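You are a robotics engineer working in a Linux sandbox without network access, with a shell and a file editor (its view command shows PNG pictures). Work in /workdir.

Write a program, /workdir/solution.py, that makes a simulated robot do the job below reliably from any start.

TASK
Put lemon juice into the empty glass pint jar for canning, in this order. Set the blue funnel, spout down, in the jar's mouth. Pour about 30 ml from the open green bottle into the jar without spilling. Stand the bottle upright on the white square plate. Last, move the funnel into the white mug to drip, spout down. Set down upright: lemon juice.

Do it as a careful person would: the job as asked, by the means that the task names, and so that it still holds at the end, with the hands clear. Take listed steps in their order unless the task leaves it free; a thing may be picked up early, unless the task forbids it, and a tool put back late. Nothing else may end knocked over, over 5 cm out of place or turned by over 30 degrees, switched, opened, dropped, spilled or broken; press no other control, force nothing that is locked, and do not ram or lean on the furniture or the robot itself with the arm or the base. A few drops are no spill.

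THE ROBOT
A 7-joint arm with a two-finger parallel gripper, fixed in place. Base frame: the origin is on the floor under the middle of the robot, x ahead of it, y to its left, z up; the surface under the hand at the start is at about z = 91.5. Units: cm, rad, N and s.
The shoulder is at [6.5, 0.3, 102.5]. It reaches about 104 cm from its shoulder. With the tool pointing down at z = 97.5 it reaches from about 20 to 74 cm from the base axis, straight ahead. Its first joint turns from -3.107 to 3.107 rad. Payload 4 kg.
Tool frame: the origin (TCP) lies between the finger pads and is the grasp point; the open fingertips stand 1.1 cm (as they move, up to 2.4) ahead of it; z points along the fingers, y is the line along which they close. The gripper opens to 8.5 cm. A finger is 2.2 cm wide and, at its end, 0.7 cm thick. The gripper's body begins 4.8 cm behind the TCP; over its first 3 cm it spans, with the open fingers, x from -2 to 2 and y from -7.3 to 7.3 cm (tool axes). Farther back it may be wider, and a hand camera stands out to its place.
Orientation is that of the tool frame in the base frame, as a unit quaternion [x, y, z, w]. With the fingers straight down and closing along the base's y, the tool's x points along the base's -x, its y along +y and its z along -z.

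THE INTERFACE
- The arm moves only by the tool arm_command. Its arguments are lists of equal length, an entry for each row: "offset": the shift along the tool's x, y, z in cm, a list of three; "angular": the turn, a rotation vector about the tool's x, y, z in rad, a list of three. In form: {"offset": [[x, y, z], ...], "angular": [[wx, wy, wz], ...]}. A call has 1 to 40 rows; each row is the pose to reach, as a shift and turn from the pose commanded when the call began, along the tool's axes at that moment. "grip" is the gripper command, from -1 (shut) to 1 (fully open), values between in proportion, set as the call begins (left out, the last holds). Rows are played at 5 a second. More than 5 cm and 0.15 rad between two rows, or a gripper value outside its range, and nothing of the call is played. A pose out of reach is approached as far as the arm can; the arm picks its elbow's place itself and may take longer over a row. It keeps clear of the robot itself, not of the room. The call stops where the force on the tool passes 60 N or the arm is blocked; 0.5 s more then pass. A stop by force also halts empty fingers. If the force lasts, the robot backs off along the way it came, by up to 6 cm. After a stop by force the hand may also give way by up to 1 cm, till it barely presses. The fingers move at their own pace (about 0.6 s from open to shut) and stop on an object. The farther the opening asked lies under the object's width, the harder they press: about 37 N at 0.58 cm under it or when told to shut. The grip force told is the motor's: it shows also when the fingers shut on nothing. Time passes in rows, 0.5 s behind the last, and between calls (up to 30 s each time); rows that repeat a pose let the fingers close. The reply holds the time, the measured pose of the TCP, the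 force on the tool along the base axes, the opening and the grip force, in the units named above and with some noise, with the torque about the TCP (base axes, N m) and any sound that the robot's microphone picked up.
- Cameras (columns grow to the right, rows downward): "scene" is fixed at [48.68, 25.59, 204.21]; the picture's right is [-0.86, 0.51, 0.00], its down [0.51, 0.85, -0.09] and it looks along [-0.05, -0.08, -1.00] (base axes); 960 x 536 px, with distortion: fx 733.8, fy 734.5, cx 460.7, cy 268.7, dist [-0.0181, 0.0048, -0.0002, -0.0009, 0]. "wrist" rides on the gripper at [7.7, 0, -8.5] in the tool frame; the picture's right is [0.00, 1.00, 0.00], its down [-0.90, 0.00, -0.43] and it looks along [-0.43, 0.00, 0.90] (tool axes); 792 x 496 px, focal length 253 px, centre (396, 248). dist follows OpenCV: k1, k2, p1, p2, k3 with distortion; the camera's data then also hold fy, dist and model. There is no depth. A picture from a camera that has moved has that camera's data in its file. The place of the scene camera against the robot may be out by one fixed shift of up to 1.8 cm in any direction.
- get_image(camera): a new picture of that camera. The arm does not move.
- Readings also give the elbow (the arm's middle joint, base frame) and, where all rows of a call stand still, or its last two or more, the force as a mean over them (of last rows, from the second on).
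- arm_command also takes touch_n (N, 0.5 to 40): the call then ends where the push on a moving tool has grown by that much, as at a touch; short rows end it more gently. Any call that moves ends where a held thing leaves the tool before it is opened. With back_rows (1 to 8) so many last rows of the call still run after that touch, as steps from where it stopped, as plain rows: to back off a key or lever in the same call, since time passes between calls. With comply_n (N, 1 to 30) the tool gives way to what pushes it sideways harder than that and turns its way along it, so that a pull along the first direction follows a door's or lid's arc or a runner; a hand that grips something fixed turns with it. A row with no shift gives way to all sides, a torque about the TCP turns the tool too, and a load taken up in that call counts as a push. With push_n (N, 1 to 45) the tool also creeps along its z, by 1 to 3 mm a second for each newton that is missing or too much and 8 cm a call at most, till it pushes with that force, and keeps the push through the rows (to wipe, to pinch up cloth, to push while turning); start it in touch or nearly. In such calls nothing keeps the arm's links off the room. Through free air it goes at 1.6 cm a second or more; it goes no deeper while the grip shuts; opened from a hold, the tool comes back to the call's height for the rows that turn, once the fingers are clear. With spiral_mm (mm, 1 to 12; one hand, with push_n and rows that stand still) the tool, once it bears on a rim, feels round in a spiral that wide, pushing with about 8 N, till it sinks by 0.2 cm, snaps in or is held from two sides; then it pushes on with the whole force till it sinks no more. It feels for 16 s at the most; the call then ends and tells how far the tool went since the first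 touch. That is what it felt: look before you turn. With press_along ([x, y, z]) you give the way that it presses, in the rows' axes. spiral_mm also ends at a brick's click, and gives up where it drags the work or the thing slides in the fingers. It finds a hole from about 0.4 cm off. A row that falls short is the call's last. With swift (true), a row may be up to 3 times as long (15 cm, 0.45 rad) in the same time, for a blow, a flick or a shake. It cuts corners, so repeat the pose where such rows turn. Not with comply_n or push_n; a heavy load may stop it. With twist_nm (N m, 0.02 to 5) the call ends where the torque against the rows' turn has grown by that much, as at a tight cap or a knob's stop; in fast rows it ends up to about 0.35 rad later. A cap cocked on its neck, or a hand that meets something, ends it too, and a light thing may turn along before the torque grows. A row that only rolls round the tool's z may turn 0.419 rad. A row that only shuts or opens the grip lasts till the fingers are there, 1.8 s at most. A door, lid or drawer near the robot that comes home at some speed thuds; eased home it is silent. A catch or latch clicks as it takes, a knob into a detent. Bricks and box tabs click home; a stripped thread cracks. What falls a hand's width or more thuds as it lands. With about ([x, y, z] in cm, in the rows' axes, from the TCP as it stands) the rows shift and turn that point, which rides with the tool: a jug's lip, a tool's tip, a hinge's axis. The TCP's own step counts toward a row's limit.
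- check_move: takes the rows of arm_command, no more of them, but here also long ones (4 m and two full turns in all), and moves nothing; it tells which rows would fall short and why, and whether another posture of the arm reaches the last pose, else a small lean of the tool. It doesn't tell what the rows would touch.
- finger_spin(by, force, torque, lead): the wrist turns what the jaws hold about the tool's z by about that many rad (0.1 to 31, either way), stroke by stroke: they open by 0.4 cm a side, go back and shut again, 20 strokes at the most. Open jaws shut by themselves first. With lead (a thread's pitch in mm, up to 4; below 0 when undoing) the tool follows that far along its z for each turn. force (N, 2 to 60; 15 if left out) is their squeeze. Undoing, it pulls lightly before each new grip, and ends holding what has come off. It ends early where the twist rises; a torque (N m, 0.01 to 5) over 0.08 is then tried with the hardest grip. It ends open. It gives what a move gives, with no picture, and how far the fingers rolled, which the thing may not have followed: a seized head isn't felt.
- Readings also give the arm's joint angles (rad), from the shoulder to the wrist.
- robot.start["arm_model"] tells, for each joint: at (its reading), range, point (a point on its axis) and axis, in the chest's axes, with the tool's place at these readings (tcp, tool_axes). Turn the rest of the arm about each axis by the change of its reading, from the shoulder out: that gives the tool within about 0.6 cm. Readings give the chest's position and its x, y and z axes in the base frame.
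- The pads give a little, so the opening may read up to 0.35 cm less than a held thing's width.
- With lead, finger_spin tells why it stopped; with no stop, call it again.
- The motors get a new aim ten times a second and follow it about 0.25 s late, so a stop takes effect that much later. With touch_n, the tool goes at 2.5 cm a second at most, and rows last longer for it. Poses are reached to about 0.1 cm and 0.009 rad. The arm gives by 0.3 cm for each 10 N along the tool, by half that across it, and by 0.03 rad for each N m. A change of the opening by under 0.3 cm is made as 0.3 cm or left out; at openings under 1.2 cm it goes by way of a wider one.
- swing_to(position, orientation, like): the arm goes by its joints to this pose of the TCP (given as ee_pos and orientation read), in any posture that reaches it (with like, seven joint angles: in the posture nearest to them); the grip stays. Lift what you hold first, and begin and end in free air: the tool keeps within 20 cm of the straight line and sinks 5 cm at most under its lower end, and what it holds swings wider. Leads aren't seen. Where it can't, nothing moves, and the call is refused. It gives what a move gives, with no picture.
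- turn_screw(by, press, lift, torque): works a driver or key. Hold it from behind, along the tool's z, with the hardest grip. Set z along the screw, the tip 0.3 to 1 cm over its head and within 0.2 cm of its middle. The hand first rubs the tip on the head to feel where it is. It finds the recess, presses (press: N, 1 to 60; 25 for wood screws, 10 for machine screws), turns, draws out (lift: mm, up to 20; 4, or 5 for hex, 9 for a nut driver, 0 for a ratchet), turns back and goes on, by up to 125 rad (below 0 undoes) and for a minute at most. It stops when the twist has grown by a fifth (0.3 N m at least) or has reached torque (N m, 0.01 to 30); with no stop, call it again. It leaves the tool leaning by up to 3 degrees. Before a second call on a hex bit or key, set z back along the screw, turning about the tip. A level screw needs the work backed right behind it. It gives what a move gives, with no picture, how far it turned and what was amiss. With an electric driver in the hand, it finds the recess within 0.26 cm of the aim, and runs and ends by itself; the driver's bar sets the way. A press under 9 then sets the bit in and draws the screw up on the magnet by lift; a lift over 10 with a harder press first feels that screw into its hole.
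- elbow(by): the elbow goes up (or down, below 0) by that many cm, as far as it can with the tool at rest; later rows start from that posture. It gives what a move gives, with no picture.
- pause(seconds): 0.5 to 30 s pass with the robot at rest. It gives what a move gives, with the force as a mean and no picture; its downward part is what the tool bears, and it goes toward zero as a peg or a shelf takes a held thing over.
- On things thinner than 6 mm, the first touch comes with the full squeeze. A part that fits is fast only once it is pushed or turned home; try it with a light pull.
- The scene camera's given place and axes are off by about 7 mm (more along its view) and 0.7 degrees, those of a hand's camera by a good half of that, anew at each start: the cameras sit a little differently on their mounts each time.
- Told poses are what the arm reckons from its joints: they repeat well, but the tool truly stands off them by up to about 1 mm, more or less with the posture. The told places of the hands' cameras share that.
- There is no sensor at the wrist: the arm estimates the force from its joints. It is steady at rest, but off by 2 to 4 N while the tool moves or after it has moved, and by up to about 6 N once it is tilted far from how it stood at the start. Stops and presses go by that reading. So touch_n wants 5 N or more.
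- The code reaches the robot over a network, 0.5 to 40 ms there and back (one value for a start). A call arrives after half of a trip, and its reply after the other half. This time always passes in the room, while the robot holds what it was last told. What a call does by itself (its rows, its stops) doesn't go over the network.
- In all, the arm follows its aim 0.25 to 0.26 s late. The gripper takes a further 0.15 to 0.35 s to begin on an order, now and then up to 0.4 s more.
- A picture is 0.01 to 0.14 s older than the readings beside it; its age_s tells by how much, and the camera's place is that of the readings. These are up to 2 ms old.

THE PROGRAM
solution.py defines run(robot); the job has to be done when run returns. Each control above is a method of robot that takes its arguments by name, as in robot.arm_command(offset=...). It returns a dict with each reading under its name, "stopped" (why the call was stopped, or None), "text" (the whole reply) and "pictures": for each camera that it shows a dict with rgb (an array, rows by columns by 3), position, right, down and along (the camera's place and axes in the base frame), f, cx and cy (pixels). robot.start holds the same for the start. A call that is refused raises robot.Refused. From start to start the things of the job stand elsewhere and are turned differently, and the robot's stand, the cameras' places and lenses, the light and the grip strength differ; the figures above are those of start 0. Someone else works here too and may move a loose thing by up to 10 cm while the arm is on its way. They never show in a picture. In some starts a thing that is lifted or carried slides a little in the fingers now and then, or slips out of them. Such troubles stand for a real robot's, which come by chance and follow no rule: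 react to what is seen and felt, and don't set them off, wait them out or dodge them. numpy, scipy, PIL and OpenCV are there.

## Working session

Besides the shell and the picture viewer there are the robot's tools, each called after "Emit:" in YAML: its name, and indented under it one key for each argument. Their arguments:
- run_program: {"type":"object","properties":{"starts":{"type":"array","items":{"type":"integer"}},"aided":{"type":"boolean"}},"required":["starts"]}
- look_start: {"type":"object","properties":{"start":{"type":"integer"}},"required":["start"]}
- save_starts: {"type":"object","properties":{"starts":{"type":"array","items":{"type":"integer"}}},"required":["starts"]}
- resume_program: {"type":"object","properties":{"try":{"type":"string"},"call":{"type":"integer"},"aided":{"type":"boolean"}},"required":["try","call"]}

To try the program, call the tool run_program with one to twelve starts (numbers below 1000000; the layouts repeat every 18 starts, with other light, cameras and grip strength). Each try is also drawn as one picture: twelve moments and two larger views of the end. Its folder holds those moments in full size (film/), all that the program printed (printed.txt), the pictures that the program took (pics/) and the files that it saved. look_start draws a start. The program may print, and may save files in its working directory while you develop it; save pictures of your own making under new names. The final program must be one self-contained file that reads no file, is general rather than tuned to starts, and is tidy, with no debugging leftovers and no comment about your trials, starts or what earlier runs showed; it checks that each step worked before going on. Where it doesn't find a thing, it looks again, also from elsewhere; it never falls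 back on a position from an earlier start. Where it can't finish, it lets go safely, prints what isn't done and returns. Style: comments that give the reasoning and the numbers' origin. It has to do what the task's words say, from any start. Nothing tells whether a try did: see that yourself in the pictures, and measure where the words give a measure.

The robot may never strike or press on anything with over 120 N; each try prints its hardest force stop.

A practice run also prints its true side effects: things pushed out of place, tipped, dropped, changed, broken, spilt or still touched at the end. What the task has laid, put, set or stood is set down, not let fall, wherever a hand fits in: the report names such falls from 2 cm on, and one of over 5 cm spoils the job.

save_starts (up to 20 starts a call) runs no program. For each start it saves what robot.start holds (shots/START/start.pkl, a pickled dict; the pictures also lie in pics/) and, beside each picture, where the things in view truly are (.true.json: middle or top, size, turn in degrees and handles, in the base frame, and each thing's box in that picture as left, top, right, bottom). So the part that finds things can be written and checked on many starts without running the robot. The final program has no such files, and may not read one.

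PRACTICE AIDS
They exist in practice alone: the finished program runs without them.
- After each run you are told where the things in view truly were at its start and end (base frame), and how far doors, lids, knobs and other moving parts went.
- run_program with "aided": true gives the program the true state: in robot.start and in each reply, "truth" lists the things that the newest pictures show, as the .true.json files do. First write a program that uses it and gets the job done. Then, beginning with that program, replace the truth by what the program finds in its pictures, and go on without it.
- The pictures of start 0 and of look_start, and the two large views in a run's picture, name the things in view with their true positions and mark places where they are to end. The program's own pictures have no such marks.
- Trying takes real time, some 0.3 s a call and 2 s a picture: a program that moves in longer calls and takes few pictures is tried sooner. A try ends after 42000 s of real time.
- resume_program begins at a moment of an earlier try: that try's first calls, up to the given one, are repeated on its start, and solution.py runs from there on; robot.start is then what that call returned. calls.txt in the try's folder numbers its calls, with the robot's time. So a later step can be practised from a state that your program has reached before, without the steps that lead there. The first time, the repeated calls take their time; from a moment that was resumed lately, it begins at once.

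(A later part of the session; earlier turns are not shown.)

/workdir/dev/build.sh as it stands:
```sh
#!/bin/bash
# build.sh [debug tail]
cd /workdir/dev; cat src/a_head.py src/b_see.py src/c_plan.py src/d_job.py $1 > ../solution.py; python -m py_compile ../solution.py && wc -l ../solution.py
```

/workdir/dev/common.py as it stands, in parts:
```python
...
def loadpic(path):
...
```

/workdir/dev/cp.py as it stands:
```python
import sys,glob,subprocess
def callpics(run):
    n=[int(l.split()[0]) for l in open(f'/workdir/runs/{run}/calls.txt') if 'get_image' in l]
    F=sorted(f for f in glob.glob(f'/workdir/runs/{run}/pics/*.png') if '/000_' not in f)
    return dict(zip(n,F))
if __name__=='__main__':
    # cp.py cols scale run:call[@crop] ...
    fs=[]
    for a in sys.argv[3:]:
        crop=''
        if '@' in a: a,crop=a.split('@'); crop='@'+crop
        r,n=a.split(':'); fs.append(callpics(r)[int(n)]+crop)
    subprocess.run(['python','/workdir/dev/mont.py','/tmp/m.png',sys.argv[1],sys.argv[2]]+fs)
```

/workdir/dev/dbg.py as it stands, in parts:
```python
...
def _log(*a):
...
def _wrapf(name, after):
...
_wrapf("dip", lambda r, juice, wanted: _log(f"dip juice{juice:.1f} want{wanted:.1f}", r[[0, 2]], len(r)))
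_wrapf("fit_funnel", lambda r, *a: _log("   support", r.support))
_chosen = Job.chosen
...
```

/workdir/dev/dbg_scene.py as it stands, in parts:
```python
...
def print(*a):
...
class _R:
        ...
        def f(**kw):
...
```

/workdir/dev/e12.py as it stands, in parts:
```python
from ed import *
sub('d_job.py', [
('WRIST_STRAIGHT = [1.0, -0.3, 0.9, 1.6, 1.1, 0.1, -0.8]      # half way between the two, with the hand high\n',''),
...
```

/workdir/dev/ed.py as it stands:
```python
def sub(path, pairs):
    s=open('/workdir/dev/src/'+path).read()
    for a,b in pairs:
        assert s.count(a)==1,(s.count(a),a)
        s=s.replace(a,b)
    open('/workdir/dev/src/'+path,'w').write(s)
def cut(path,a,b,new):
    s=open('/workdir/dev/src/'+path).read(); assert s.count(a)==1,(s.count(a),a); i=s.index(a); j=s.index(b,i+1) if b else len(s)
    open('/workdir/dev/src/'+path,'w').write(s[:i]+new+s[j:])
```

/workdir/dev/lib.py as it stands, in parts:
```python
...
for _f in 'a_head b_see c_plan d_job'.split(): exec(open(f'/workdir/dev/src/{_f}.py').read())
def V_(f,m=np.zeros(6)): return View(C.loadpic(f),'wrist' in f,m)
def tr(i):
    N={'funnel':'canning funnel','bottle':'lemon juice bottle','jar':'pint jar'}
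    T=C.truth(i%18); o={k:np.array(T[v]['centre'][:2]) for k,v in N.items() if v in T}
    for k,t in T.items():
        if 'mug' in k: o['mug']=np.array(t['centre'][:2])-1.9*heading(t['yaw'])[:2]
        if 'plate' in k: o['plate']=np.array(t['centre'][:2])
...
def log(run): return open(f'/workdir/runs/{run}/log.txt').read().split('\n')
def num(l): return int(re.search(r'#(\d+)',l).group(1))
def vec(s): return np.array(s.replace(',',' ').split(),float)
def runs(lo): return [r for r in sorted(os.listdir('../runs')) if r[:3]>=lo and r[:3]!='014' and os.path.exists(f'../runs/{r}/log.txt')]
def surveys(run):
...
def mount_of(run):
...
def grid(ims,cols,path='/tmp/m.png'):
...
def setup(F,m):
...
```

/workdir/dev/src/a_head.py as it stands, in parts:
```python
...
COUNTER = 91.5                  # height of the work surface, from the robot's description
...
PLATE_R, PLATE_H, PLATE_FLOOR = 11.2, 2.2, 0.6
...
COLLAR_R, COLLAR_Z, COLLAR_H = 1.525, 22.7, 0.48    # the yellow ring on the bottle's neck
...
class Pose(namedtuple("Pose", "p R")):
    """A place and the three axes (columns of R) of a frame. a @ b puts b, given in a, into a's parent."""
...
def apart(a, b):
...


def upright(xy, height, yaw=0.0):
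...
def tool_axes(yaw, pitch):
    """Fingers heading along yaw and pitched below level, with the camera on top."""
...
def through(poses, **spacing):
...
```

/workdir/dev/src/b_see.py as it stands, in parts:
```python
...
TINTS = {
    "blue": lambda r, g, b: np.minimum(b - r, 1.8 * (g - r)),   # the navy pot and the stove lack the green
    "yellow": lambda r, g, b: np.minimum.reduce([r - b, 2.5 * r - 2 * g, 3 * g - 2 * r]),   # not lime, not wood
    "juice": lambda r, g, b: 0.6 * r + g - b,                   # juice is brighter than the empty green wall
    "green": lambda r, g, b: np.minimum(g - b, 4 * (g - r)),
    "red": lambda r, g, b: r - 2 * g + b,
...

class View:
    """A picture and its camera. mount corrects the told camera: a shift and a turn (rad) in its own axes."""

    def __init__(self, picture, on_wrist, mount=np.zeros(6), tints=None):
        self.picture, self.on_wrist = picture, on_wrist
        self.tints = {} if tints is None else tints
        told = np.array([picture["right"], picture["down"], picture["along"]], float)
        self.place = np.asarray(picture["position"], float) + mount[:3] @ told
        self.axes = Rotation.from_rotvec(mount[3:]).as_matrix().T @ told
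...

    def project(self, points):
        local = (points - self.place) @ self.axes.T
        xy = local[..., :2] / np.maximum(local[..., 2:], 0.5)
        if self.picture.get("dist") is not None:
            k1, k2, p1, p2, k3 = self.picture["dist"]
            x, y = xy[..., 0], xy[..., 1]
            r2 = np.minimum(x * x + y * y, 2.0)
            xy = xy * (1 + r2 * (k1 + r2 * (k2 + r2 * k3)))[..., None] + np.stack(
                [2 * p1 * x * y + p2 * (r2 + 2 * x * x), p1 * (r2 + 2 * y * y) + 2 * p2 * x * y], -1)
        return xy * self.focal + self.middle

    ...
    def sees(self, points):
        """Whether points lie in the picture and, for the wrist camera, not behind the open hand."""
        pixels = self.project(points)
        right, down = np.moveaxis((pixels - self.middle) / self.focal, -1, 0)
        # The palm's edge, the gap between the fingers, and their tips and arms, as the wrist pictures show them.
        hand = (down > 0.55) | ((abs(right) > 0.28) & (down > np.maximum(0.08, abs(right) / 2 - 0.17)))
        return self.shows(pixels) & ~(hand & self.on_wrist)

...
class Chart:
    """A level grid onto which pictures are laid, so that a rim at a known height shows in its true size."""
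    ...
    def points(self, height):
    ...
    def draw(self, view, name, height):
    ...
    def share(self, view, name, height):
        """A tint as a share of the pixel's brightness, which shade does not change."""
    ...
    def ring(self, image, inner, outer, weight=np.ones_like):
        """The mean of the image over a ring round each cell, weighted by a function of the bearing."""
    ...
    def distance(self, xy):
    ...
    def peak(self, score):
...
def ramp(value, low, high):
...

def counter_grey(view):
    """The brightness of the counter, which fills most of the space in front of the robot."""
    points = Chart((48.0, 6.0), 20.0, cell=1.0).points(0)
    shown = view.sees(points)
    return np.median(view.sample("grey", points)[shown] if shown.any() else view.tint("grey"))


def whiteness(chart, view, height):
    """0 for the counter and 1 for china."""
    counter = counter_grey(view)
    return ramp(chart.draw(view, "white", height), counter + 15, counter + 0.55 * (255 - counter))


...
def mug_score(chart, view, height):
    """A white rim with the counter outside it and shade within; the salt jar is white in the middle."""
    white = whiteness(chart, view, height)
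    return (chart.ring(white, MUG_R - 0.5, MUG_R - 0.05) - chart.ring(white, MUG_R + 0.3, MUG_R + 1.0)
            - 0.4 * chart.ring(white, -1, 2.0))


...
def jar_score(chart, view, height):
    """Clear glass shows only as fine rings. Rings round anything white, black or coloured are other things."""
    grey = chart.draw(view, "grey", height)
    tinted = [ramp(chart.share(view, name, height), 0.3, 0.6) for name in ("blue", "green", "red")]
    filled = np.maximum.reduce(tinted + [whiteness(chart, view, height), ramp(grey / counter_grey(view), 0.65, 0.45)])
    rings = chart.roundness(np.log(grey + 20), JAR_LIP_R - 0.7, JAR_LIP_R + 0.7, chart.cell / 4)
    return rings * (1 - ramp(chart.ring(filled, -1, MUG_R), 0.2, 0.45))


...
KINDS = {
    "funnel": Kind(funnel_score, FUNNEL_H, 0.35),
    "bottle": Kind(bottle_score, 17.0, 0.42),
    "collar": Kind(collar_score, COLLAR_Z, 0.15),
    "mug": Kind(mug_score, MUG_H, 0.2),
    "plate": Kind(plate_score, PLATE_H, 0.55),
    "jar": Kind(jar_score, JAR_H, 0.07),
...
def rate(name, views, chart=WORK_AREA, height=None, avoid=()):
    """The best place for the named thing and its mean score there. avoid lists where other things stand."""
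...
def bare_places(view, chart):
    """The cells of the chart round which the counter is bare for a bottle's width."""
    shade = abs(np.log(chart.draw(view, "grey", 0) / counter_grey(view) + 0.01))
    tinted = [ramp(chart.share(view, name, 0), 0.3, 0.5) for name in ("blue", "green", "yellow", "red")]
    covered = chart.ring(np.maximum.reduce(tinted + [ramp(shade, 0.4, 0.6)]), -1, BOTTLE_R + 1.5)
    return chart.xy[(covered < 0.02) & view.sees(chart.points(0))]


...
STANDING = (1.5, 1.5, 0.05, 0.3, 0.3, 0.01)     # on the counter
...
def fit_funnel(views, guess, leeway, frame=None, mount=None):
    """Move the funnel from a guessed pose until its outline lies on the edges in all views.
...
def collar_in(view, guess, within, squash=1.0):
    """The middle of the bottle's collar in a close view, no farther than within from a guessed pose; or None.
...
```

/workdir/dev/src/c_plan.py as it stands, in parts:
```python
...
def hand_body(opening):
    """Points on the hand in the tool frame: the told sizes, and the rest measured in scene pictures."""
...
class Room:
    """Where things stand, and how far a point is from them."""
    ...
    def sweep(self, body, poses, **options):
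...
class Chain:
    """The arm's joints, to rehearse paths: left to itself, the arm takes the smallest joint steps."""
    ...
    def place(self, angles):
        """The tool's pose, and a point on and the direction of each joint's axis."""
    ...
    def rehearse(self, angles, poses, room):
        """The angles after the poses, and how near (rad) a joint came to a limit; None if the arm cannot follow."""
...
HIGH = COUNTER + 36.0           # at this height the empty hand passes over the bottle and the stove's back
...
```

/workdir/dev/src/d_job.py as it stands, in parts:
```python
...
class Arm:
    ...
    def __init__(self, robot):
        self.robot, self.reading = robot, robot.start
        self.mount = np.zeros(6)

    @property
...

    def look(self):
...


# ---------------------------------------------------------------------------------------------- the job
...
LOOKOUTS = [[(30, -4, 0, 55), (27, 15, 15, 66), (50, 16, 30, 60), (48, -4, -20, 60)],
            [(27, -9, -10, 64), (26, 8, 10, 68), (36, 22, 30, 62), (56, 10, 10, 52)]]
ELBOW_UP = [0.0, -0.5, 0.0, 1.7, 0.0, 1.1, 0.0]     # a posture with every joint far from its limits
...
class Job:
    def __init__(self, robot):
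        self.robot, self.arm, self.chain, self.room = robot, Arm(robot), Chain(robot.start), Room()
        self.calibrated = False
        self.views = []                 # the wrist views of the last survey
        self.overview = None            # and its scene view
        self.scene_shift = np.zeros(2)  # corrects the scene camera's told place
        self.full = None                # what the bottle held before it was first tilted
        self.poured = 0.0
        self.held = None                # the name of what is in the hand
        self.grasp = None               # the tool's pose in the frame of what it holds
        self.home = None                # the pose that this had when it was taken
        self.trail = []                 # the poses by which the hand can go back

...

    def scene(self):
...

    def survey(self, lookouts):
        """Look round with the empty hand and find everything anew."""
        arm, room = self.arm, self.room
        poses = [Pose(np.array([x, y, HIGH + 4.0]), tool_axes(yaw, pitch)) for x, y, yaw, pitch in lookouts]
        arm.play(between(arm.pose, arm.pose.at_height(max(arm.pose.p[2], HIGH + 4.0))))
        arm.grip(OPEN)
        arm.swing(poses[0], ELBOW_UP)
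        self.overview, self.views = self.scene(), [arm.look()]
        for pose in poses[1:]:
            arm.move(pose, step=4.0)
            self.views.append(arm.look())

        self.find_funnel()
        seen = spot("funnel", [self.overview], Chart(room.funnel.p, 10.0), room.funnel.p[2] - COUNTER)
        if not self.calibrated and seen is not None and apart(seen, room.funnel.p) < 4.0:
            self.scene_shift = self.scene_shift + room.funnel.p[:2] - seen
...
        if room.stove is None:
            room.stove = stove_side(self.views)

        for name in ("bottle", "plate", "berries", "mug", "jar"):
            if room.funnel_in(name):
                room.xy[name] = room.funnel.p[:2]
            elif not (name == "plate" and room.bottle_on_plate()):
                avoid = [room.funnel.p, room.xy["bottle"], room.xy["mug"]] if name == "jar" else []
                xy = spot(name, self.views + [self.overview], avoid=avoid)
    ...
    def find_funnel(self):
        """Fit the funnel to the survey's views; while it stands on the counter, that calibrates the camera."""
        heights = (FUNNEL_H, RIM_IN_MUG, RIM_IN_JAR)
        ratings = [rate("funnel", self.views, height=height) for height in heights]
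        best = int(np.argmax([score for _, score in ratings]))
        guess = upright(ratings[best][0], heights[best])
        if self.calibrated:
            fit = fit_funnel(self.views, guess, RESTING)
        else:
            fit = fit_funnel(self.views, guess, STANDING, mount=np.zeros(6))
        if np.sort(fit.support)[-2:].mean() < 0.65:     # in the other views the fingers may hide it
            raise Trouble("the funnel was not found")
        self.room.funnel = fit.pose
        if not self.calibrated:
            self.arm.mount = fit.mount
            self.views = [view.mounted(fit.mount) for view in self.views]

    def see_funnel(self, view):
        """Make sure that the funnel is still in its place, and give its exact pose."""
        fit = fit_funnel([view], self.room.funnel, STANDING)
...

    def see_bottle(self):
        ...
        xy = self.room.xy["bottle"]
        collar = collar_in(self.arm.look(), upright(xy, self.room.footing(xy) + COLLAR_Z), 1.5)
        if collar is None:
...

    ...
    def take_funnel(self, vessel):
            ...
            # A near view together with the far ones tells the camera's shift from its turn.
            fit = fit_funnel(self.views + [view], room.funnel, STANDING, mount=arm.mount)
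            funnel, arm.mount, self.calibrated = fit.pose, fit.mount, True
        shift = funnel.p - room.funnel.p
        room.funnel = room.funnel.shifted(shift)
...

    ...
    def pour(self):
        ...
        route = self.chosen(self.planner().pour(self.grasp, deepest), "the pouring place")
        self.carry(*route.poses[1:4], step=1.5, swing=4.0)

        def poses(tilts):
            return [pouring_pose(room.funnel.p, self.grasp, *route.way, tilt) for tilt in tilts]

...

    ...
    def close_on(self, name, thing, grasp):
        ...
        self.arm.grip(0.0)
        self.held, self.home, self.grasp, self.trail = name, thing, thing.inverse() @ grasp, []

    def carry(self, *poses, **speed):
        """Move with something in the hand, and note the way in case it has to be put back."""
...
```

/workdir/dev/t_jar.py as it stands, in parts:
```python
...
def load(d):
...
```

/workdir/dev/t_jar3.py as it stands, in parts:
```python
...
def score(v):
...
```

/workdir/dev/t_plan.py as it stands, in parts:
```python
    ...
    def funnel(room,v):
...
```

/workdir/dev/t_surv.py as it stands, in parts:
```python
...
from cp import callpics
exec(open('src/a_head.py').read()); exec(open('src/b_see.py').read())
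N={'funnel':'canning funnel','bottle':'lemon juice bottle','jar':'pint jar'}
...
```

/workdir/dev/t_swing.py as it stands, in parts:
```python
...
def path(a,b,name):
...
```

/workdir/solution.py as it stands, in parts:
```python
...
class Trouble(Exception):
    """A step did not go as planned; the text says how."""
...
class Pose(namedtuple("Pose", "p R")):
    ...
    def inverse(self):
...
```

```bash
cd /workdir/dev; cat > t2.py <<'EOF'
exec(open('/workdir/dev/lib.py').read())
for r in runs(sys.argv[1]):
    m=mount_of(r); L=log(r); cp=callpics(r); s=r+' '
    for j,l in enumerate(L):
        if l.startswith('mouth'):
            n=[num(x) for x in L[:j] if 'held f' in x][-1]; xy=vec(re.findall(r'\[(.*?)\]',l)[1]); v=V_(cp[n],m)
            k='jar' if apart(xy,tr(int(r.split('start')[1]))['jar'])<3 else 'mug'
            p,sc=rate(k,[v],Chart(xy,15.,.1)); s+=f"{k} {sc:.2f}/{rate(k,[v],Chart(xy,15.,.1),avoid=[xy])[1]:.2f} e{apart(p,xy):.2f} | "
    B=[l for l in L if re.match(r'#\d+ t\d+ bottle',l)]
    for l in B:
        xy=vec(re.findall(r'\[(.*?)\]',l)[0]); v=V_(cp[num(l)],m)
        p,sc=rate('collar',[v],Chart(xy,5.,.1)); c=collar_in(v,upright(xy,COLLAR_Z),3)
        s+=f"h{v.place[2]-COUNTER:.0f} {sc:.2f} e{apart(p,xy):.1f} c{-1 if c is None else apart(c,xy):.2f}; "
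    print(s,flush=True)
m=mount_of('018_start27')
for n in (134,149): print(collar_in(V_(callpics('018_start27')[n],m),upright([68.75,28.15],COLLAR_Z),5))
# lookouts: can the arm follow them?
for i in (0,3,5,8):
    st=C.load(i); ch=Chain(st); room=Room(); room.stove=30; room.funnel=upright((50,0),5)
    for lk in LOOKOUTS:
        P=[Pose(np.array([x,y,HIGH+4.]),tool_axes(a,b)) for x,y,a,b in lk]
        q=ch.rehearse(ELBOW_UP,through([ch.place(np.array(ELBOW_UP))[0],P[0]]),room); res=ch.rehearse(q[0],through(P),room)
        print(i,q[0].round(2),None if res is None else (res[0].round(2),round(res[1],2)), round(room.sweep(hand_body(8.5),through(P)),1))
EOF
timeout 560 python t2.py 015
```

```text
015_start0 jar 0.22/0.04 e0.28 | h46 0.40 e0.3 c0.11; h46 0.41 e0.2 c0.08; h31 0.49 e0.3 c0.14; 
015_start1 jar 0.31/0.06 e0.12 | 
015_start10 jar 0.26/0.17 e0.07 | h47 0.33 e0.5 c0.26; h47 0.33 e0.5 c0.17; h47 0.35 e0.4 c0.25; h32 0.53 e1.2 c1.08; 
015_start2 jar 0.22/0.02 e0.35 | h46 0.28 e0.3 c0.18; h46 0.31 e0.4 c0.36; h31 0.47 e0.5 c0.70; 
015_start3 jar 0.33/0.07 e0.25 | 
015_start4 jar 0.23/0.08 e0.32 | 
015_start6 jar 0.21/0.07 e0.27 | 
015_start7 jar 0.18/0.13 e0.04 | 
017_start0 jar 0.29/0.05 e0.14 | mug 0.91/0.08 e0.06 | h46 0.40 e0.1 c0.18; h31 0.50 e0.3 c0.25; h29 0.58 e0.1 c0.01; h23 0.44 e1.0 c0.00; 
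017_start1 jar 0.32/0.05 e0.08 | mug 0.91/0.23 e0.05 | h45 0.41 e0.6 c0.00; h25 0.55 e2.6 c0.00; 
017_start10 jar 0.26/0.16 e0.06 | mug 0.85/0.20 e0.12 | h47 0.34 e0.5 c0.26; h31 0.51 e0.7 c0.49; h30 0.59 e0.2 c0.00; h24 0.39 e0.5 c0.00; 
017_start3 jar 0.34/0.07 e0.22 | mug 0.92/0.18 e0.07 | h30 0.36 e0.3 c0.01; h24 0.43 e0.4 c0.00; 
018_start20 jar 0.25/0.03 e0.17 | mug 0.86/0.22 e0.05 | h47 0.52 e0.3 c0.04; h32 0.56 e0.5 c0.37; h30 0.59 e0.3 c0.00; h24 0.53 e0.5 c0.00; h30 0.60 e0.3 c0.00; h24 0.52 e0.6 c0.00; 
018_start22 jar 0.25/0.16 e0.26 | mug 0.89/0.20 e0.09 | h30 0.55 e0.5 c0.00; h24 0.53 e2.6 c0.00; 
018_start23 jar 0.28/0.06 e0.09 | mug 0.82/0.14 e0.07 | h30 0.59 e0.2 c0.00; h24 0.53 e0.0 c0.00; 
018_start24 
018_start25 jar 0.27/0.05 e0.04 | mug 0.79/0.20 e0.02 | h45 0.48 e0.2 c0.00; h24 0.58 e0.6 c0.00; 
018_start26 jar 0.20/0.05 e0.14 | mug 0.91/0.20 e0.04 | h45 0.49 e0.5 c0.00; h24 0.56 e0.6 c0.00; 
018_start27 jar 0.19/0.04 e0.42 | mug 0.85/0.18 e0.10 | h44 0.50 e0.0 c0.33; h24 0.51 e0.4 c0.00; h44 0.50 e0.0 c0.32; h24 0.51 e0.0 c0.01; 
018_start29 jar 0.30/0.05 e0.11 | mug 0.91/0.20 e0.04 | h45 0.44 e0.6 c0.01; h25 0.58 e0.5 c0.01; 
[ 68.883  28.402 113.859]
[ 68.968  28.743 113.616]
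0 [ 0.04 -0.49  0.14  1.48  0.01  1.54  0.11] (array([-0.1 , -0.01, -0.14,  1.13,  0.19,  1.53, -0.35]), np.float64(0.28)) 13.5
0 [-0.03 -0.42  0.21  1.36  0.06  1.74  0.09] (array([-0.03,  0.07, -0.27,  1.13,  0.06,  1.28, -0.05]), np.float64(0.21)) 10.9
3 [ 0.04 -0.49  0.14  1.48  0.01  1.55  0.11] (array([-0.1 , -0.01, -0.14,  1.13,  0.19,  1.53, -0.35]), np.float64(0.28)) 13.5
3 [-0.03 -0.42  0.21  1.36  0.06  1.74  0.09] (array([-0.03,  0.07, -0.27,  1.13,  0.06,  1.28, -0.05]), np.float64(0.21)) 10.9
5 [ 0.04 -0.49  0.14  1.48  0.01  1.54  0.11] (array([-0.1 , -0.01, -0.14,  1.13,  0.19,  1.53, -0.35]), np.float64(0.28)) 13.5
5 [-0.03 -0.42  0.21  1.36  0.06  1.74  0.09] (array([-0.03,  0.07, -0.27,  1.13,  0.06,  1.28, -0.05]), np.float64(0.21)) 10.9
8 [ 0.04 -0.49  0.14  1.48  0.01  1.55  0.11] (array([-0.1 , -0.01, -0.14,  1.13,  0.19,  1.53, -0.35]), np.float64(0.28)) 13.5
8 [-0.03 -0.42  0.21  1.36  0.06  1.74  0.09] (array([-0.03,  0.07, -0.27,  1.13,  0.06,  1.28, -0.05]), np.float64(0.21)) 10.9
```

```bash
cd /workdir/dev; cat > t3.py <<'EOF'
exec(open('/workdir/dev/lib.py').read())
ims=[]
def cast(v):
    pts=Chart((48.,6.),20.,1.).points(0); px=v.project(pts)[v.sees(pts)].astype(int); c=np.median(v.picture['rgb'][px[:,1],px[:,0]],0); return f'{c[1]:3.0f} {c[0]/c[1]:.2f} {c[2]/c[1]:.2f}'
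for r in runs('017'):
    m=mount_of(r); n,F=list(surveys(r))[0]; S,W,b,(f,fs)=setup(F,m); xy=rate('bottle',W+[S])[0]
    ch=Chart(xy,4.,.04)
    print(r,cast(S),'|',cast(W[0]),[round(rate('collar',[v],Chart(xy,4.,.1))[1],2) for v in W+[S]])
    if r in ('017_start3','017_start1','018_start24','018_start29'):
        ims+=[cv2.remap(v.picture['rgb'][...,::-1].copy(),v.project(ch.points(COLLAR_Z)).astype(np.float32),None,cv2.INTER_CUBIC) for v in W+[S]]
grid(ims,5)
for i in range(18):
    p=C.load(i)['pictures']; print(i,cast(View(p['scene'],False)),'|',cast(View(p['wrist'],True)))
EOF
python t3.py
```

```text
017_start0 108 1.06 0.99 | 121 1.03 1.03 [0.42, 0.5, 0.43, 0.52, 0.63]
017_start1  97 0.98 1.01 | 125 1.00 1.02 [0.41, 0.34, 0.23, 0.36, 0.25]
017_start10 117 1.03 1.03 | 133 1.04 0.99 [0.51, 0.49, 0.42, 0.11, 0.36]
017_start3 117 0.99 1.03 | 122 0.95 1.07 [0.27, 0.18, 0.15, 0.01, 0.25]
018_start20  98 1.04 0.99 | 114 1.08 0.96 [0.56, 0.54, 0.53, 0.57, 0.33]
018_start22 106 1.01 1.05 | 117 1.04 1.03 [0.47, 0.47, 0.39, 0.5, 0.37]
018_start23  85 1.06 0.94 | 118 1.07 0.92 [0.48, 0.52, 0.07, 0.0, 0.59]
018_start24  96 1.22 0.89 | 125 1.08 0.94 [0.56, 0.55, 0.7, 0.07, 0.65]
018_start25 104 1.02 1.02 | 127 1.05 0.98 [0.45, 0.45, 0.46, 0.49, 0.33]
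018_start26  98 1.06 1.00 | 129 1.04 1.00 [0.49, 0.43, 0.38, 0.5, 0.52]
018_start27 102 1.05 1.01 | 137 1.08 1.01 [0.44, 0.37, 0.49, 0.51, 0.47]
018_start29  96 1.00 1.03 | 122 1.01 1.04 [0.47, 0.44, 0.31, 0.44, 0.28]
0 106 1.07 1.00 | 133 1.02 1.05
1  96 0.99 1.01 | 135 0.99 1.02
2 114 1.02 1.04 | 147 1.01 1.03
3 122 0.99 1.02 | 129 0.97 1.05
4 104 1.02 0.99 | 153 1.01 1.00
5 113 1.06 0.97 | 143 1.06 0.92
6 118 0.99 0.97 | 137 1.04 0.98
7 103 1.08 0.97 | 125 1.03 1.00
8 107 1.08 0.97 | 120 1.07 1.01
9 104 1.03 1.00 |  98 1.01 1.01
10 116 1.03 1.03 | 161 1.04 1.01
11 116 1.04 0.98 | 181 1.02 0.98
12 107 1.08 1.01 | 137 1.03 0.99
13 114 1.00 1.08 | 153 1.01 1.05
14 117 1.08 0.91 | 140 1.04 0.97
15 105 1.02 0.99 | 124 1.06 0.98
16  97 1.02 0.99 | 128 1.00 1.02
17  99 1.14 0.96 | 101 1.08 1.01
```

View /tmp/m.png

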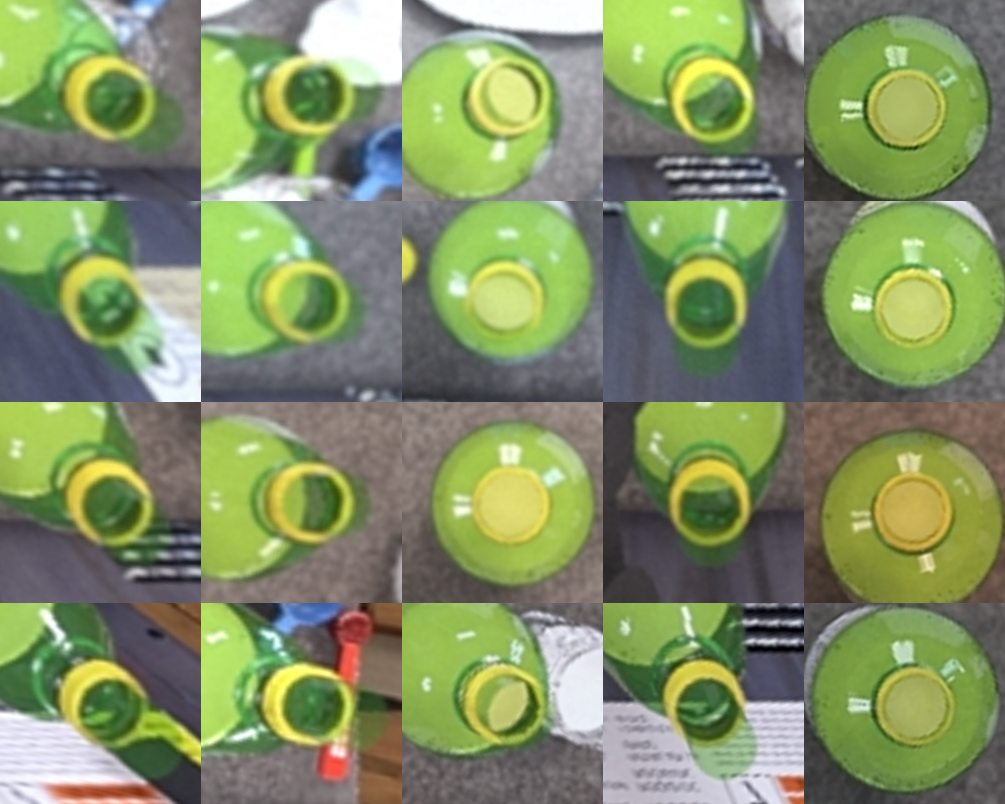

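```bash
cd /workdir/dev; cat > /tmp/e.py <<'EOF'
import sys; sys.path.insert(0, '/workdir/dev')
from ed import *
cut('b_see.py', 'class View:', '    def project(self, points):', '''# mount corrects a camera's told place: a shift and a turn (rad) in its own axes. gains undo its colour cast.
Camera = namedtuple("Camera", "name mount gains", defaults=[np.zeros(6), np.ones(3)])
COUNTER_HUE = np.array([1.06, 1.0, 0.99])   # the counter's red, green and blue in neutral light


class View:
    """A picture and the camera that took it."""

    def __init__(self, picture, camera):
        self.picture, self.camera, self.tints = picture, camera, {}
        told = np.array([picture["right"], picture["down"], picture["along"]], float)
        self.place = np.asarray(picture["position"], float) + camera.mount[:3] @ told
        self.axes = Rotation.from_rotvec(camera.mount[3:]).as_matrix().T @ told
        self.focal = np.array([picture["f"], picture.get("fy") or picture["f"]], float)
        self.middle = np.array([picture["cx"], picture["cy"]], float)
        self.size = np.array(np.shape(picture["rgb"])[1::-1])

    def mounted(self, mount):
        view = View(self.picture, self.camera._replace(mount=mount))
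        view.tints = self.tints
        return view

    def shifted(self, xy):
        return self.mounted(self.camera.mount + np.r_[self.axes[:, :2] @ xy, 0, 0, 0])

    def balanced(self):
        """The view with gains that give the counter its own hue. None is under 1, so that glare stays white."""
        gains = self.camera.gains * COUNTER_HUE / self.counter()
        return View(self.picture, self.camera._replace(gains=gains / gains.min()))

    def counter(self):
        """The colour of the counter, which fills most of the space in front of the robot."""
        points = Chart((48.0, 6.0), 20.0, cell=1.0).points(0)
        x, y = self.project(points[self.sees(points)]).astype(int).T
        rgb = np.asarray(self.picture["rgb"])
        return np.median(rgb[y, x] if len(x) else rgb.reshape(-1, 3), axis=0) * self.camera.gains

    def tint(self, name):
        if name not in self.tints:
            rgb = np.minimum(self.picture["rgb"] * self.camera.gains, 255).astype(np.float32)
            self.tints[name] = TINTS[name](*cv2.split(cv2.GaussianBlur(rgb, (0, 0), 0.6)))
        return self.tints[name]

''')
cut('b_see.py', 'def counter_grey(view):', 'def whiteness(', '')
sub('b_see.py', [
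("~(hand & self.on_wrist)", '~(hand & (self.camera.name == "wrist"))'),
("    counter = counter_grey(view)\n", "    counter = view.counter().mean()\n"),
('''    filled = np.maximum.reduce(tinted + [whiteness(chart, view, height), ramp(grey / counter_grey(view), 0.65, 0.45)])
''','''    black = ramp(grey / view.counter().mean(), 0.65, 0.45)
    filled = np.maximum.reduce(tinted + [whiteness(chart, view, height), black])
'''),
('chart.draw(view, "grey", 0) / counter_grey(view)', 'chart.draw(view, "grey", 0) / view.counter().mean()'),
('''    white = whiteness(chart, view, height)
    return chart.ring(white, -1, PLATE_R) - chart.ring(white, PLATE_R + 0.8, PLATE_R + 2.3)
''','''    """A white disc, part of which the bottle may cover."""
    white, green = whiteness(chart, view, height), ramp(chart.share(view, "green", height), 0.3, 0.55)
    return chart.ring(np.maximum(white, green), -1, PLATE_R) - chart.ring(white, PLATE_R + 0.8, PLATE_R + 2.3)
'''),
])
sub('d_job.py', [
("        self.mount = np.zeros(6)\n", ""),
('''
    def look(self):
        return View(self.robot.get_image(camera="wrist")["pictures"]["wrist"], True, self.mount)
''', ''),
('''        self.calibrated = False
''','''        self.cameras = {name: Camera(name) for name in ("wrist", "scene")}
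        self.calibrated = False
'''),
("        self.scene_shift = np.zeros(2)  # corrects the scene camera's told place\n", ""),
('''    def scene(self):
        return View(self.robot.get_image(camera="scene")["pictures"]["scene"], False).shifted(self.scene_shift)
''','''    def look(self, name="wrist"):
        return View(self.robot.get_image(camera=name)["pictures"][name], self.cameras[name])

    def adopt(self, view):
        """Take this view's corrections for all further pictures of its camera."""
        self.cameras[view.camera.name] = view.camera
        return view
'''),
('''        self.overview, self.views = self.scene(), [arm.look()]
''','''        self.overview, self.views = self.adopt(self.look("scene").balanced()), [self.adopt(self.look().balanced())]
'''),
('''            self.scene_shift = self.scene_shift + room.funnel.p[:2] - seen
            self.overview = View(self.overview.picture, False).shifted(self.scene_shift)
''','''            self.overview = self.adopt(self.overview.shifted(room.funnel.p[:2] - seen))
'''),
('''            self.arm.mount = fit.mount
            self.views = [view.mounted(fit.mount) for view in self.views]
''','''            self.views = [self.adopt(view.mounted(fit.mount)) for view in self.views]
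'''),
('''            fit = fit_funnel(self.views + [view], room.funnel, STANDING, mount=arm.mount)
            funnel, arm.mount, self.calibrated = fit.pose, fit.mount, True
''','''            fit = fit_funnel(self.views + [view], room.funnel, STANDING, mount=view.camera.mount)
            self.adopt(view.mounted(fit.mount))
            funnel, self.calibrated = fit.pose, True
'''),
])
s=open('/workdir/dev/src/d_job.py').read().replace('self.arm.look()','self.look()').replace('arm.look()','self.look()')
open('/workdir/dev/src/d_job.py','w').write(s)
EOF
python /tmp/e.py
python - <<'EOF'
s=open('/workdir/dev/lib.py').read()
s=s.replace("def V_(f,m=np.zeros(6)): return View(C.loadpic(f),'wrist' in f,m)","""_G={}
def V_(f,m=np.zeros(6)):
    name='wrist' if 'wrist' in f else 'scene'; run=f.split('/')[-3]
    if run not in _G:
        F=next(surveys(run))[1]; _G[run]={n:View(C.loadpic(g),Camera(n)).balanced().camera.gains for n,g in (('scene',F[0]),('wrist',F[1]))}
    return View(C.loadpic(f),Camera(name,m,_G[run][name]))""").replace('mount2_','mount3_')
open('/workdir/dev/lib.py','w').write(s)
EOF
timeout 560 python t1.py 017
```

```text
017_start0     4 f0 0.94 bot 0.72/0.20 pla 0.84/0.42 ber 0.67/0.25 mug 0.51/0.12 jar 0.17/0.05 col 0.52 jar err 0.45
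017_start0   145 f1 0.80 bot 0.77/0.18 pla 0.69/0.39 ber 0.49/0.13                jar 0.23/0.04 col 0.41 jar err 0.14
017_start1     4 f0 0.86 bot 0.80/0.14 pla 0.72/0.29 ber 0.66/0.35 mug 0.68/0.12 jar 0.18/0.04 col 0.49 jar err 0.21
017_start1   121 f1 0.71 bot 0.71/0.16 pla 0.53/0.39 ber 0.56/0.11                jar 0.24/0.03 col 0.34 jar err 0.19
017_start10    4 f0 0.88 bot 0.78/0.15 pla 0.75/0.36 ber 0.71/0.27 mug 0.58/0.14 jar 0.17/0.03 col 0.49 jar err 0.33
017_start10  136 f1 0.96 bot 0.68/0.17 pla 0.47/0.40 ber 0.57/0.09                jar 0.24/0.04 col 0.30 jar err 0.25
017_start3     4 f0 0.92 bot 0.76/0.13 pla 0.79/0.32 ber 0.65/0.40 mug 0.58/0.22 jar 0.18/0.05 col 0.53 jar err 0.19
017_start3   112 f1 0.86 bot 0.71/0.17 pla 0.62/0.34 ber 0.61/0.12                jar 0.22/0.04 col 0.36 jar err 0.29
018_start20    4 f0 0.90 bot 0.77/0.16 pla 0.84/0.37 ber 0.61/0.27 mug 0.40/0.14 jar 0.20/0.05 col 0.50 jar err 0.06
018_start20  210 f1 0.77 bot 0.81/0.18 pla 0.60/0.36 ber 0.49/0.09                jar 0.24/0.04 col 0.35 jar err 0.13
018_start22    4 f0 0.88 bot 0.76/0.18 pla 0.81/0.36 ber 0.69/0.38 mug 0.53/0.13 jar 0.14/0.03 col 0.49 jar err 0.15
018_start22  150 f1 0.95 bot 0.82/0.19 pla 0.55/0.34 ber 0.67/0.11                jar 0.24/0.03 col 0.31 jar err 0.04
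018_start23    4 f0 0.86 bot 0.74/0.08 pla 0.76/0.25 ber 0.66/0.35 mug 0.57/0.10 jar 0.20/0.04 col 0.37 jar err 0.17
018_start23  131 f1 0.81 bot 0.83/0.14 pla 0.55/0.39 ber 0.56/0.10                jar 0.29/0.03 col 0.31 jar err 0.08
018_start24    4 f0 0.89 bot 0.76/0.10 pla 0.80/0.36 ber 0.63/0.27 mug 0.44/0.13 jar 0.14/0.05 col 0.48 jar err 0.63
018_start24   15 f0 0.80 bot 0.78/0.13 pla 0.78/0.37 ber 0.63/0.22 mug 0.64/0.10 jar 0.13/0.05 col 0.45 jar err 2.27
018_start25    4 f0 0.90 bot 0.76/0.15 pla 0.77/0.28 ber 0.65/0.31 mug 0.51/0.14 jar 0.15/0.05 col 0.49 jar err 0.32
018_start25  131 f1 0.73 bot 0.80/0.17 pla 0.58/0.37 ber 0.54/0.08                jar 0.19/0.04 col 0.32 jar err 0.23
018_start26    4 f0 0.89 bot 0.78/0.15 pla 0.80/0.38 ber 0.66/0.34 mug 0.66/0.12 jar 0.15/0.03 col 0.46 jar err 0.47
018_start26  155 f1 0.81 bot 0.79/0.16 pla 0.65/0.36 ber 0.56/0.10                jar 0.21/0.03 col 0.37 jar err 0.38
018_start27    4 f0 0.86 bot 0.73/0.25 pla 0.83/0.42 ber 0.72/0.41 mug 0.55/0.17 jar 0.15/0.03 col 0.45 jar err 0.83
018_start27  233 f1 0.95 bot 0.81/0.19 pla 0.58/0.33 ber 0.70/0.12                jar 0.23/0.02 col 0.31 jar err 0.31
018_start29    4 f0 0.91 bot 0.76/0.17 pla 0.86/0.42 ber 0.68/0.28 mug 0.62/0.17 jar 0.18/0.04 col 0.50 jar err 0.40
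018_start29  131 f1 0.92 bot 0.79/0.15 pla 0.72/0.43 ber 0.53/0.10                jar 0.24/0.04 col 0.42 jar err 0.52
```

```bash
cd /workdir/dev; sed -i 's/COUNTER_HUE = np.array(\[1.06, 1.0, 0.99\])  /COUNTER_HUE = np.array([1.04, 1.0, 1.0])   /; s/Kind(plate_score, PLATE_H, 0.55)/Kind(plate_score, PLATE_H, 0.45)/' src/b_see.py; grep -n "COUNTER_HUE =\|plate_score, " src/b_see.py; cat > t4.py <<'EOF'
exec(open('/workdir/dev/lib.py').read())
good={}
for r in runs('018'):
    cp=callpics(r)
    for l in log(r):
        if not l.startswith('SNAP'): continue
        n=num(l); why=l.split()[2]; held=re.search(r'held=(\w+)',l).group(1); sh=np.array(eval(re.search(r'shift=(\[.*?\])',l).group(1))); f=np.array(eval(re.search(r'funnel=(\[.*?\])',l).group(1))); xy=eval(l.split('xy=')[1])
        v=V_(cp[n]).shifted(sh); h=f[2]-COUNTER
        things=[('funnel',f[:2],h)]+[(k,np.array(xy[k]),None) for k in ('bottle','mug','plate','jar')]
        for k,p,hh in things:
            if k==held or (k=='jar' and h>15) or (k=='mug' and 12<h<14): continue
            ch=Chart(p,28. if k=='plate' else 18.,.3); kind=KINDS[k]; H=hh or kind.height
            sc=kind.score(ch,v,H)*v.sees(ch.points(H)); q,s=ch.peak(sc*(ch.distance(p)<11.5))
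            if apart(p,q)>2.5:
                if s>0.6*kind.least: print(r,n,why,held,k,f'{s:.2f} moved {apart(p,q):.1f} old {sc[ch.distance(p)<2].max():.2f}')
            else: good.setdefault(k,[]).append(s)
for k,l in good.items(): print(k,len(l),np.percentile(l,[5,25,50,75,95]).round(2))
EOF
timeout 570 python t4.py
```

```text
18:COUNTER_HUE = np.array([1.04, 1.0, 1.0])    # the counter's red, green and blue in neutral light
197:    "plate": Kind(plate_score, PLATE_H, 0.45),
018_start20 15 see_bottle None jar 0.07 moved 7.5 old 0.01
018_start20 18 see_bottle None jar 0.09 moved 7.8 old 0.01
018_start20 23 carry bottle jar 0.06 moved 6.7 old 0.06
018_start20 25 carry bottle jar 0.04 moved 9.9 old 0.04
018_start20 74 carry funnel jar 0.06 moved 6.5 old -0.00
018_start20 78 carry funnel jar 0.07 moved 9.4 old 0.00
018_start20 147 carry bottle plate 0.31 moved 10.9 old 0.27
018_start20 153 see_funnel bottle plate 0.42 moved 6.0 old 0.40
018_start20 201 carry funnel mug 0.13 moved 7.8 old 0.03
018_start22 15 see_funnel None jar 0.11 moved 11.4 old -0.00
018_start22 49 carry funnel jar 0.07 moved 10.5 old 0.00
018_start23 25 carry funnel jar 0.05 moved 6.6 old 0.02
018_start23 102 survey None plate 0.47 moved 11.0 old 0.44
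018_start23 105 see_funnel None plate 0.44 moved 11.0 old 0.44
018_start23 115 carry funnel plate 0.44 moved 11.0 old 0.44
018_start23 139 survey None plate 0.47 moved 11.0 old 0.44
018_start25 12 survey None mug 0.15 moved 6.8 old -0.01
018_start25 25 carry funnel jar 0.14 moved 9.3 old -0.00
018_start25 32 carry funnel jar 0.06 moved 10.2 old 0.00
018_start25 49 survey None mug 0.14 moved 6.7 old -0.01
018_start25 53 see_bottle None plate 0.44 moved 10.7 old 0.31
018_start25 74 see_funnel bottle mug 0.16 moved 7.0 old 0.10
018_start25 102 survey None mug 0.14 moved 6.8 old -0.02
018_start26 15 see_funnel None jar 0.05 moved 6.1 old 0.02
018_start26 25 carry funnel jar 0.05 moved 5.8 old 0.00
018_start26 32 carry funnel jar 0.05 moved 9.2 old 0.00
018_start26 163 survey None jar 0.30 moved 2.7 old 0.26
018_start27 15 see_funnel None jar 0.07 moved 10.6 old -0.00
018_start27 49 carry funnel jar 0.23 moved 2.6 old 0.20
018_start27 53 carry funnel jar 0.05 moved 10.1 old 0.00
018_start27 217 carry funnel mug 0.18 moved 7.6 old 0.10
018_start27 224 carry funnel mug 0.23 moved 7.4 old 0.15
018_start29 56 see_bottle None plate 0.40 moved 11.1 old 0.37
funnel 121 [0.7  0.98 0.99 0.99 1.  ]
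bottle 130 [0.48 0.73 0.76 0.77 0.81]
plate 156 [0.44 0.56 0.66 0.77 0.8 ]
jar 36 [0.12 0.21 0.23 0.28 0.4 ]
mug 133 [0.19 0.43 0.54 0.58 0.62]
```

```bash
cd /workdir/dev; cat > /tmp/e.py <<'EOF'
import sys; sys.path.insert(0, '/workdir/dev')
from ed import *
sub('d_job.py', [
('''    def see_funnel(self, view):''',
'''    def watch(self):
        """Make sure that the scene camera shows nothing in a new place; what the arm hides is taken to have stayed."""
        view, room = self.look("scene"), self.room
        # These scores are beyond what the white arm and half-hidden things reach.
        for name, sure in (("funnel", 0.6), ("bottle", 0.55), ("mug", 0.35), ("plate", 0.6)):
            old, height = (room.funnel.p, room.funnel.p[2] - COUNTER) if name == "funnel" else (room.xy[name], None)
            xy, score = rate(name, [view], height=height)
            if name != self.held and score > sure and 3.0 < apart(xy, old) < 12.0:
                raise Trouble(f"the {name} has been moved")

    def see_funnel(self, view):'''),
('''        self.held, self.home, self.grasp, self.trail = name, thing, thing.inverse() @ grasp, []
''','''        self.held, self.home, self.grasp, self.trail = name, thing, thing.inverse() @ grasp, []
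        self.watch()
'''),
('''        self.carry(*route.poses[1:4], step=1.5, swing=4.0)

''','''        self.carry(*route.poses[1:4], step=1.5, swing=4.0)
        self.watch()

'''),
])
s=open('/workdir/dev/dbg.py').read()
s=s.replace('_wrapf("fit_funnel"','_wrapf("surplus_shown", lambda r, *a: _log(f"surplus {r:.1f} after {a[2]:.1f}"))\n_wrapf("fit_funnel"')
open('/workdir/dev/dbg.py','w').write(s)
EOF
python /tmp/e.py; ./build.sh dbg.py; python -m pyflakes ../solution.py 2>&1 | head; timeout 500 python t2.py 018
```

```text
1413 ../solution.py
python3.13: No module named pyflakes
018_start20 jar 0.25/0.03 e0.17 | mug 0.84/0.24 e0.03 | h47 0.39 e0.3 c0.05; h32 0.52 e0.5 c0.41; h30 0.57 e0.3 c0.06; h24 0.49 e0.8 c0.01; h30 0.57 e0.2 c0.07; h24 0.48 e0.9 c0.01; 
018_start22 jar 0.25/0.17 e0.25 | mug 0.87/0.20 e0.09 | h30 0.56 e0.5 c0.01; h24 0.53 e2.7 c0.00; 
018_start23 jar 0.29/0.06 e0.05 | mug 0.82/0.13 e0.08 | h30 0.54 e0.2 c0.03; h24 0.47 e0.1 c0.07; 
018_start24 
018_start25 jar 0.27/0.04 e0.04 | mug 0.76/0.19 e0.02 | h45 0.46 e0.2 c0.04; h24 0.57 e0.4 c0.01; 
018_start26 jar 0.21/0.05 e0.13 | mug 0.91/0.20 e0.04 | h45 0.47 e0.5 c0.01; h24 0.56 e0.5 c0.01; 
018_start27 jar 0.19/0.04 e0.42 | mug 0.83/0.18 e0.10 | h44 0.44 e0.1 c0.07; h24 0.51 e0.0 c0.04; h44 0.44 e0.0 c0.34; h24 0.48 e0.1 c0.05; 
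018_start29 jar 0.30/0.05 e0.11 | mug 0.93/0.20 e0.06 | h45 0.53 e0.6 c0.08; h25 0.59 e0.5 c0.06; 
[ 68.867  28.341 114.1  ]
[ 68.902  28.517 113.919]
0 [ 0.04 -0.49  0.14  1.48  0.01  1.54  0.11] (array([-0.1 , -0.01, -0.14,  1.13,  0.19,  1.53, -0.35]), np.float64(0.28)) 13.5
0 [-0.03 -0.42  0.21  1.36  0.06  1.74  0.09] (array([-0.03,  0.07, -0.27,  1.13,  0.06,  1.28, -0.05]), np.float64(0.21)) 10.9
3 [ 0.04 -0.49  0.14  1.48  0.01  1.55  0.11] (array([-0.1 , -0.01, -0.14,  1.13,  0.19,  1.53, -0.35]), np.float64(0.28)) 13.5
3 [-0.03 -0.42  0.21  1.36  0.06  1.74  0.09] (array([-0.03,  0.07, -0.27,  1.13,  0.06,  1.28, -0.05]), np.float64(0.21)) 10.9
5 [ 0.04 -0.49  0.14  1.48  0.01  1.54  0.11] (array([-0.1 , -0.01, -0.14,  1.13,  0.19,  1.53, -0.35]), np.float64(0.28)) 13.5
5 [-0.03 -0.42  0.21  1.36  0.06  1.74  0.09] (array([-0.03,  0.07, -0.27,  1.13,  0.06,  1.28, -0.05]), np.float64(0.21)) 10.9
8 [ 0.04 -0.49  0.14  1.48  0.01  1.55  0.11] (array([-0.1 , -0.01, -0.14,  1.13,  0.19,  1.53, -0.35]), np.float64(0.28)) 13.5
8 [-0.03 -0.42  0.21  1.36  0.06  1.74  0.09] (array([-0.03,  0.07, -0.27,  1.13,  0.06,  1.28, -0.05]), np.float64(0.21)) 10.9
```

Emit:
run_program:
  starts: [24,30,31,33]
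  aided: true

```text
start 24: the program ran to its end; ended at 252 s after 132 calls; force stops 0; side effects: none; picture: runs/019_start24/film.png
truly, at the start (base frame, cm): canning funnel middle [48.7, -4.7, 94.4], turned 93.0 degrees; pint jar middle [32.1, 11.0, 97.9], turned 10.0 degrees; lemon juice bottle middle [51.3, 17.3, 103.7], turned -86.0 degrees; square plate middle [70.3, -1.7, 92.6], turned -86.0 degrees; mug middle [33.2, -14.5, 96.2], turned -43.0 degrees; bottle cap middle [37.0, 25.0, 92.2], turned -90.0 degrees
truly, at the end (base frame, cm): canning funnel middle [31.9, -13.4, 101.7], turned 94.0 degrees; pint jar middle [32.1, 11.0, 97.9], turned 10.0 degrees; lemon juice bottle middle [70.2, -1.5, 104.1], turned -106.0 degrees; square plate middle [70.3, -1.7, 92.6], turned -86.0 degrees; mug middle [33.2, -14.5, 96.2], turned -43.0 degrees; bubble remover middle [56.7, -14.4, 91.8], turned 0.0 degrees
truly, parts that move: rubber strap turns from 0 (shut) to 120 (open) degrees: 0 at the start, 0 to 0 on the way, 0 at the end
Done: 32 ml poured.

start 30: the program ran to its end; ended at 244 s after 132 calls; force stops 0; side effects: none; picture: runs/019_start30/film.png
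truly, at the start (base frame, cm): canning funnel middle [50.5, -4.0, 94.4], turned -7.0 degrees; pint jar middle [44.1, 18.9, 97.9], turned 94.0 degrees; lemon juice bottle middle [65.8, 26.1, 103.7], turned 73.0 degrees; square plate middle [70.3, -1.7, 92.6], turned -86.0 degrees; mug middle [35.4, -8.9, 96.2], turned -39.0 degrees; bubble remover middle [56.7, -14.4, 91.8], turned 0.0 degrees
truly, at the end (base frame, cm): canning funnel middle [34.0, -8.0, 101.6], turned 21.0 degrees; pint jar middle [44.1, 18.9, 97.9], turned 94.0 degrees; lemon juice bottle middle [70.2, -1.7, 104.1], turned 53.0 degrees; square plate middle [70.3, -1.7, 92.6], turned -86.0 degrees; mug middle [35.4, -8.9, 96.2], turned -39.0 degrees; bubble remover middle [56.7, -14.4, 91.8], turned 0.0 degrees
truly, parts that move: rubber strap turns from 0 (shut) to 120 (open) degrees: 0 at the start, 0 to 0 on the way, 0 at the end
Done: 30 ml poured.

start 31: the program ran to its end; ended at 287 s after 151 calls; force stops 0; side effects: none; picture: runs/019_start31/film.png
truly, at the start (base frame, cm): canning funnel middle [51.9, 3.5, 94.4], turned 174.0 degrees; pint jar middle [51.3, 30.7, 97.9], turned -71.0 degrees; lemon juice bottle middle [65.1, 32.4, 103.7], turned -46.0 degrees; square plate middle [75.3, 3.3, 92.6], turned -86.0 degrees; mug middle [37.4, 10.2, 96.2], turned -160.0 degrees; bubble remover middle [61.7, -9.4, 91.8], turned 0.0 degrees; bottle cap middle [42.0, 30.0, 92.2], turned -90.0 degrees
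truly, at the end (base frame, cm): canning funnel middle [39.2, 10.7, 101.7], turned 163.0 degrees; pint jar middle [51.3, 30.7, 97.9], turned -71.0 degrees; lemon juice bottle middle [75.9, 3.2, 104.1], turned -70.0 degrees; square plate middle [75.3, 3.3, 92.6], turned -86.0 degrees; mug middle [37.4, 10.2, 96.2], turned -160.0 degrees; bubble remover middle [61.7, -9.4, 91.8], turned 0.0 degrees
truly, parts that move: first range knob turns from 0 (shut) to 270 (open) degrees: 0 at the start, 0 to 0 on the way, 0 at the end; second range knob turns from 0 (shut) to 270 (open) degrees: 0 at the start, 0 to 0 on the way, 0 at the end; rubber strap turns from 0 (shut) to 120 (open) degrees: 0 at the start, 0 to 0 on the way, 0 at the end
Trying again, as the funnel has been moved.
Done: 32 ml poured.

start 33: the program ran to its end; ended at 530 s after 279 calls; force stops 0; side effects: none; picture: runs/019_start33/film.png
truly, at the start (base frame, cm): canning funnel middle [48.0, -3.6, 94.4], turned -81.0 degrees; pint jar middle [35.7, 11.1, 97.9], turned -49.0 degrees; lemon juice bottle middle [54.7, 28.9, 103.7], turned 114.0 degrees; square plate middle [70.3, -1.7, 92.6], turned -86.0 degrees; mug middle [32.3, -8.9, 96.2], turned 118.0 degrees; bottle cap middle [37.0, 25.0, 92.2], turned -90.0 degrees; second range knob middle [33.0, 45.0, 107.0], turned to 0.0 degrees (shut 0.0, open 270.0); first range knob middle [23.0, 45.0, 107.0], turned to 0.0 degrees (shut 0.0, open 270.0)
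truly, at the end (base frame, cm): canning funnel middle [33.1, -10.7, 101.6], turned -31.0 degrees; pint jar middle [35.7, 11.1, 97.9], turned -49.0 degrees; lemon juice bottle middle [70.2, -1.9, 104.1], turned 86.0 degrees; square plate middle [70.3, -1.7, 92.6], turned -86.0 degrees; mug middle [32.3, -8.9, 96.2], turned 118.0 degrees; bubble remover middle [56.7, -14.4, 91.8], turned 0.0 degrees
truly, parts that move: second range knob turns from 0 (shut) to 270 (open) degrees: 0 at the start, 0 to 0 on the way, 0 at the end; first range knob turns from 0 (shut) to 270 (open) degrees: 0 at the start, 0 to 0 on the way, 0 at the end; rubber strap turns from 0 (shut) to 120 (open) degrees: 0 at the start, 0 to 0 on the way, 0 at the end
Trying again, as the bottle is not properly in the fingers.
Trying again, as it found no way there; nothing moved.
Trying again, as the bottle has slid too far to be poured from.
Trying again, as it found no way there; nothing moved.
Trying again, as the bottle has slid too far to be poured from.
Trying again, as it found no way there; nothing moved.
Done: 32 ml poured.
```

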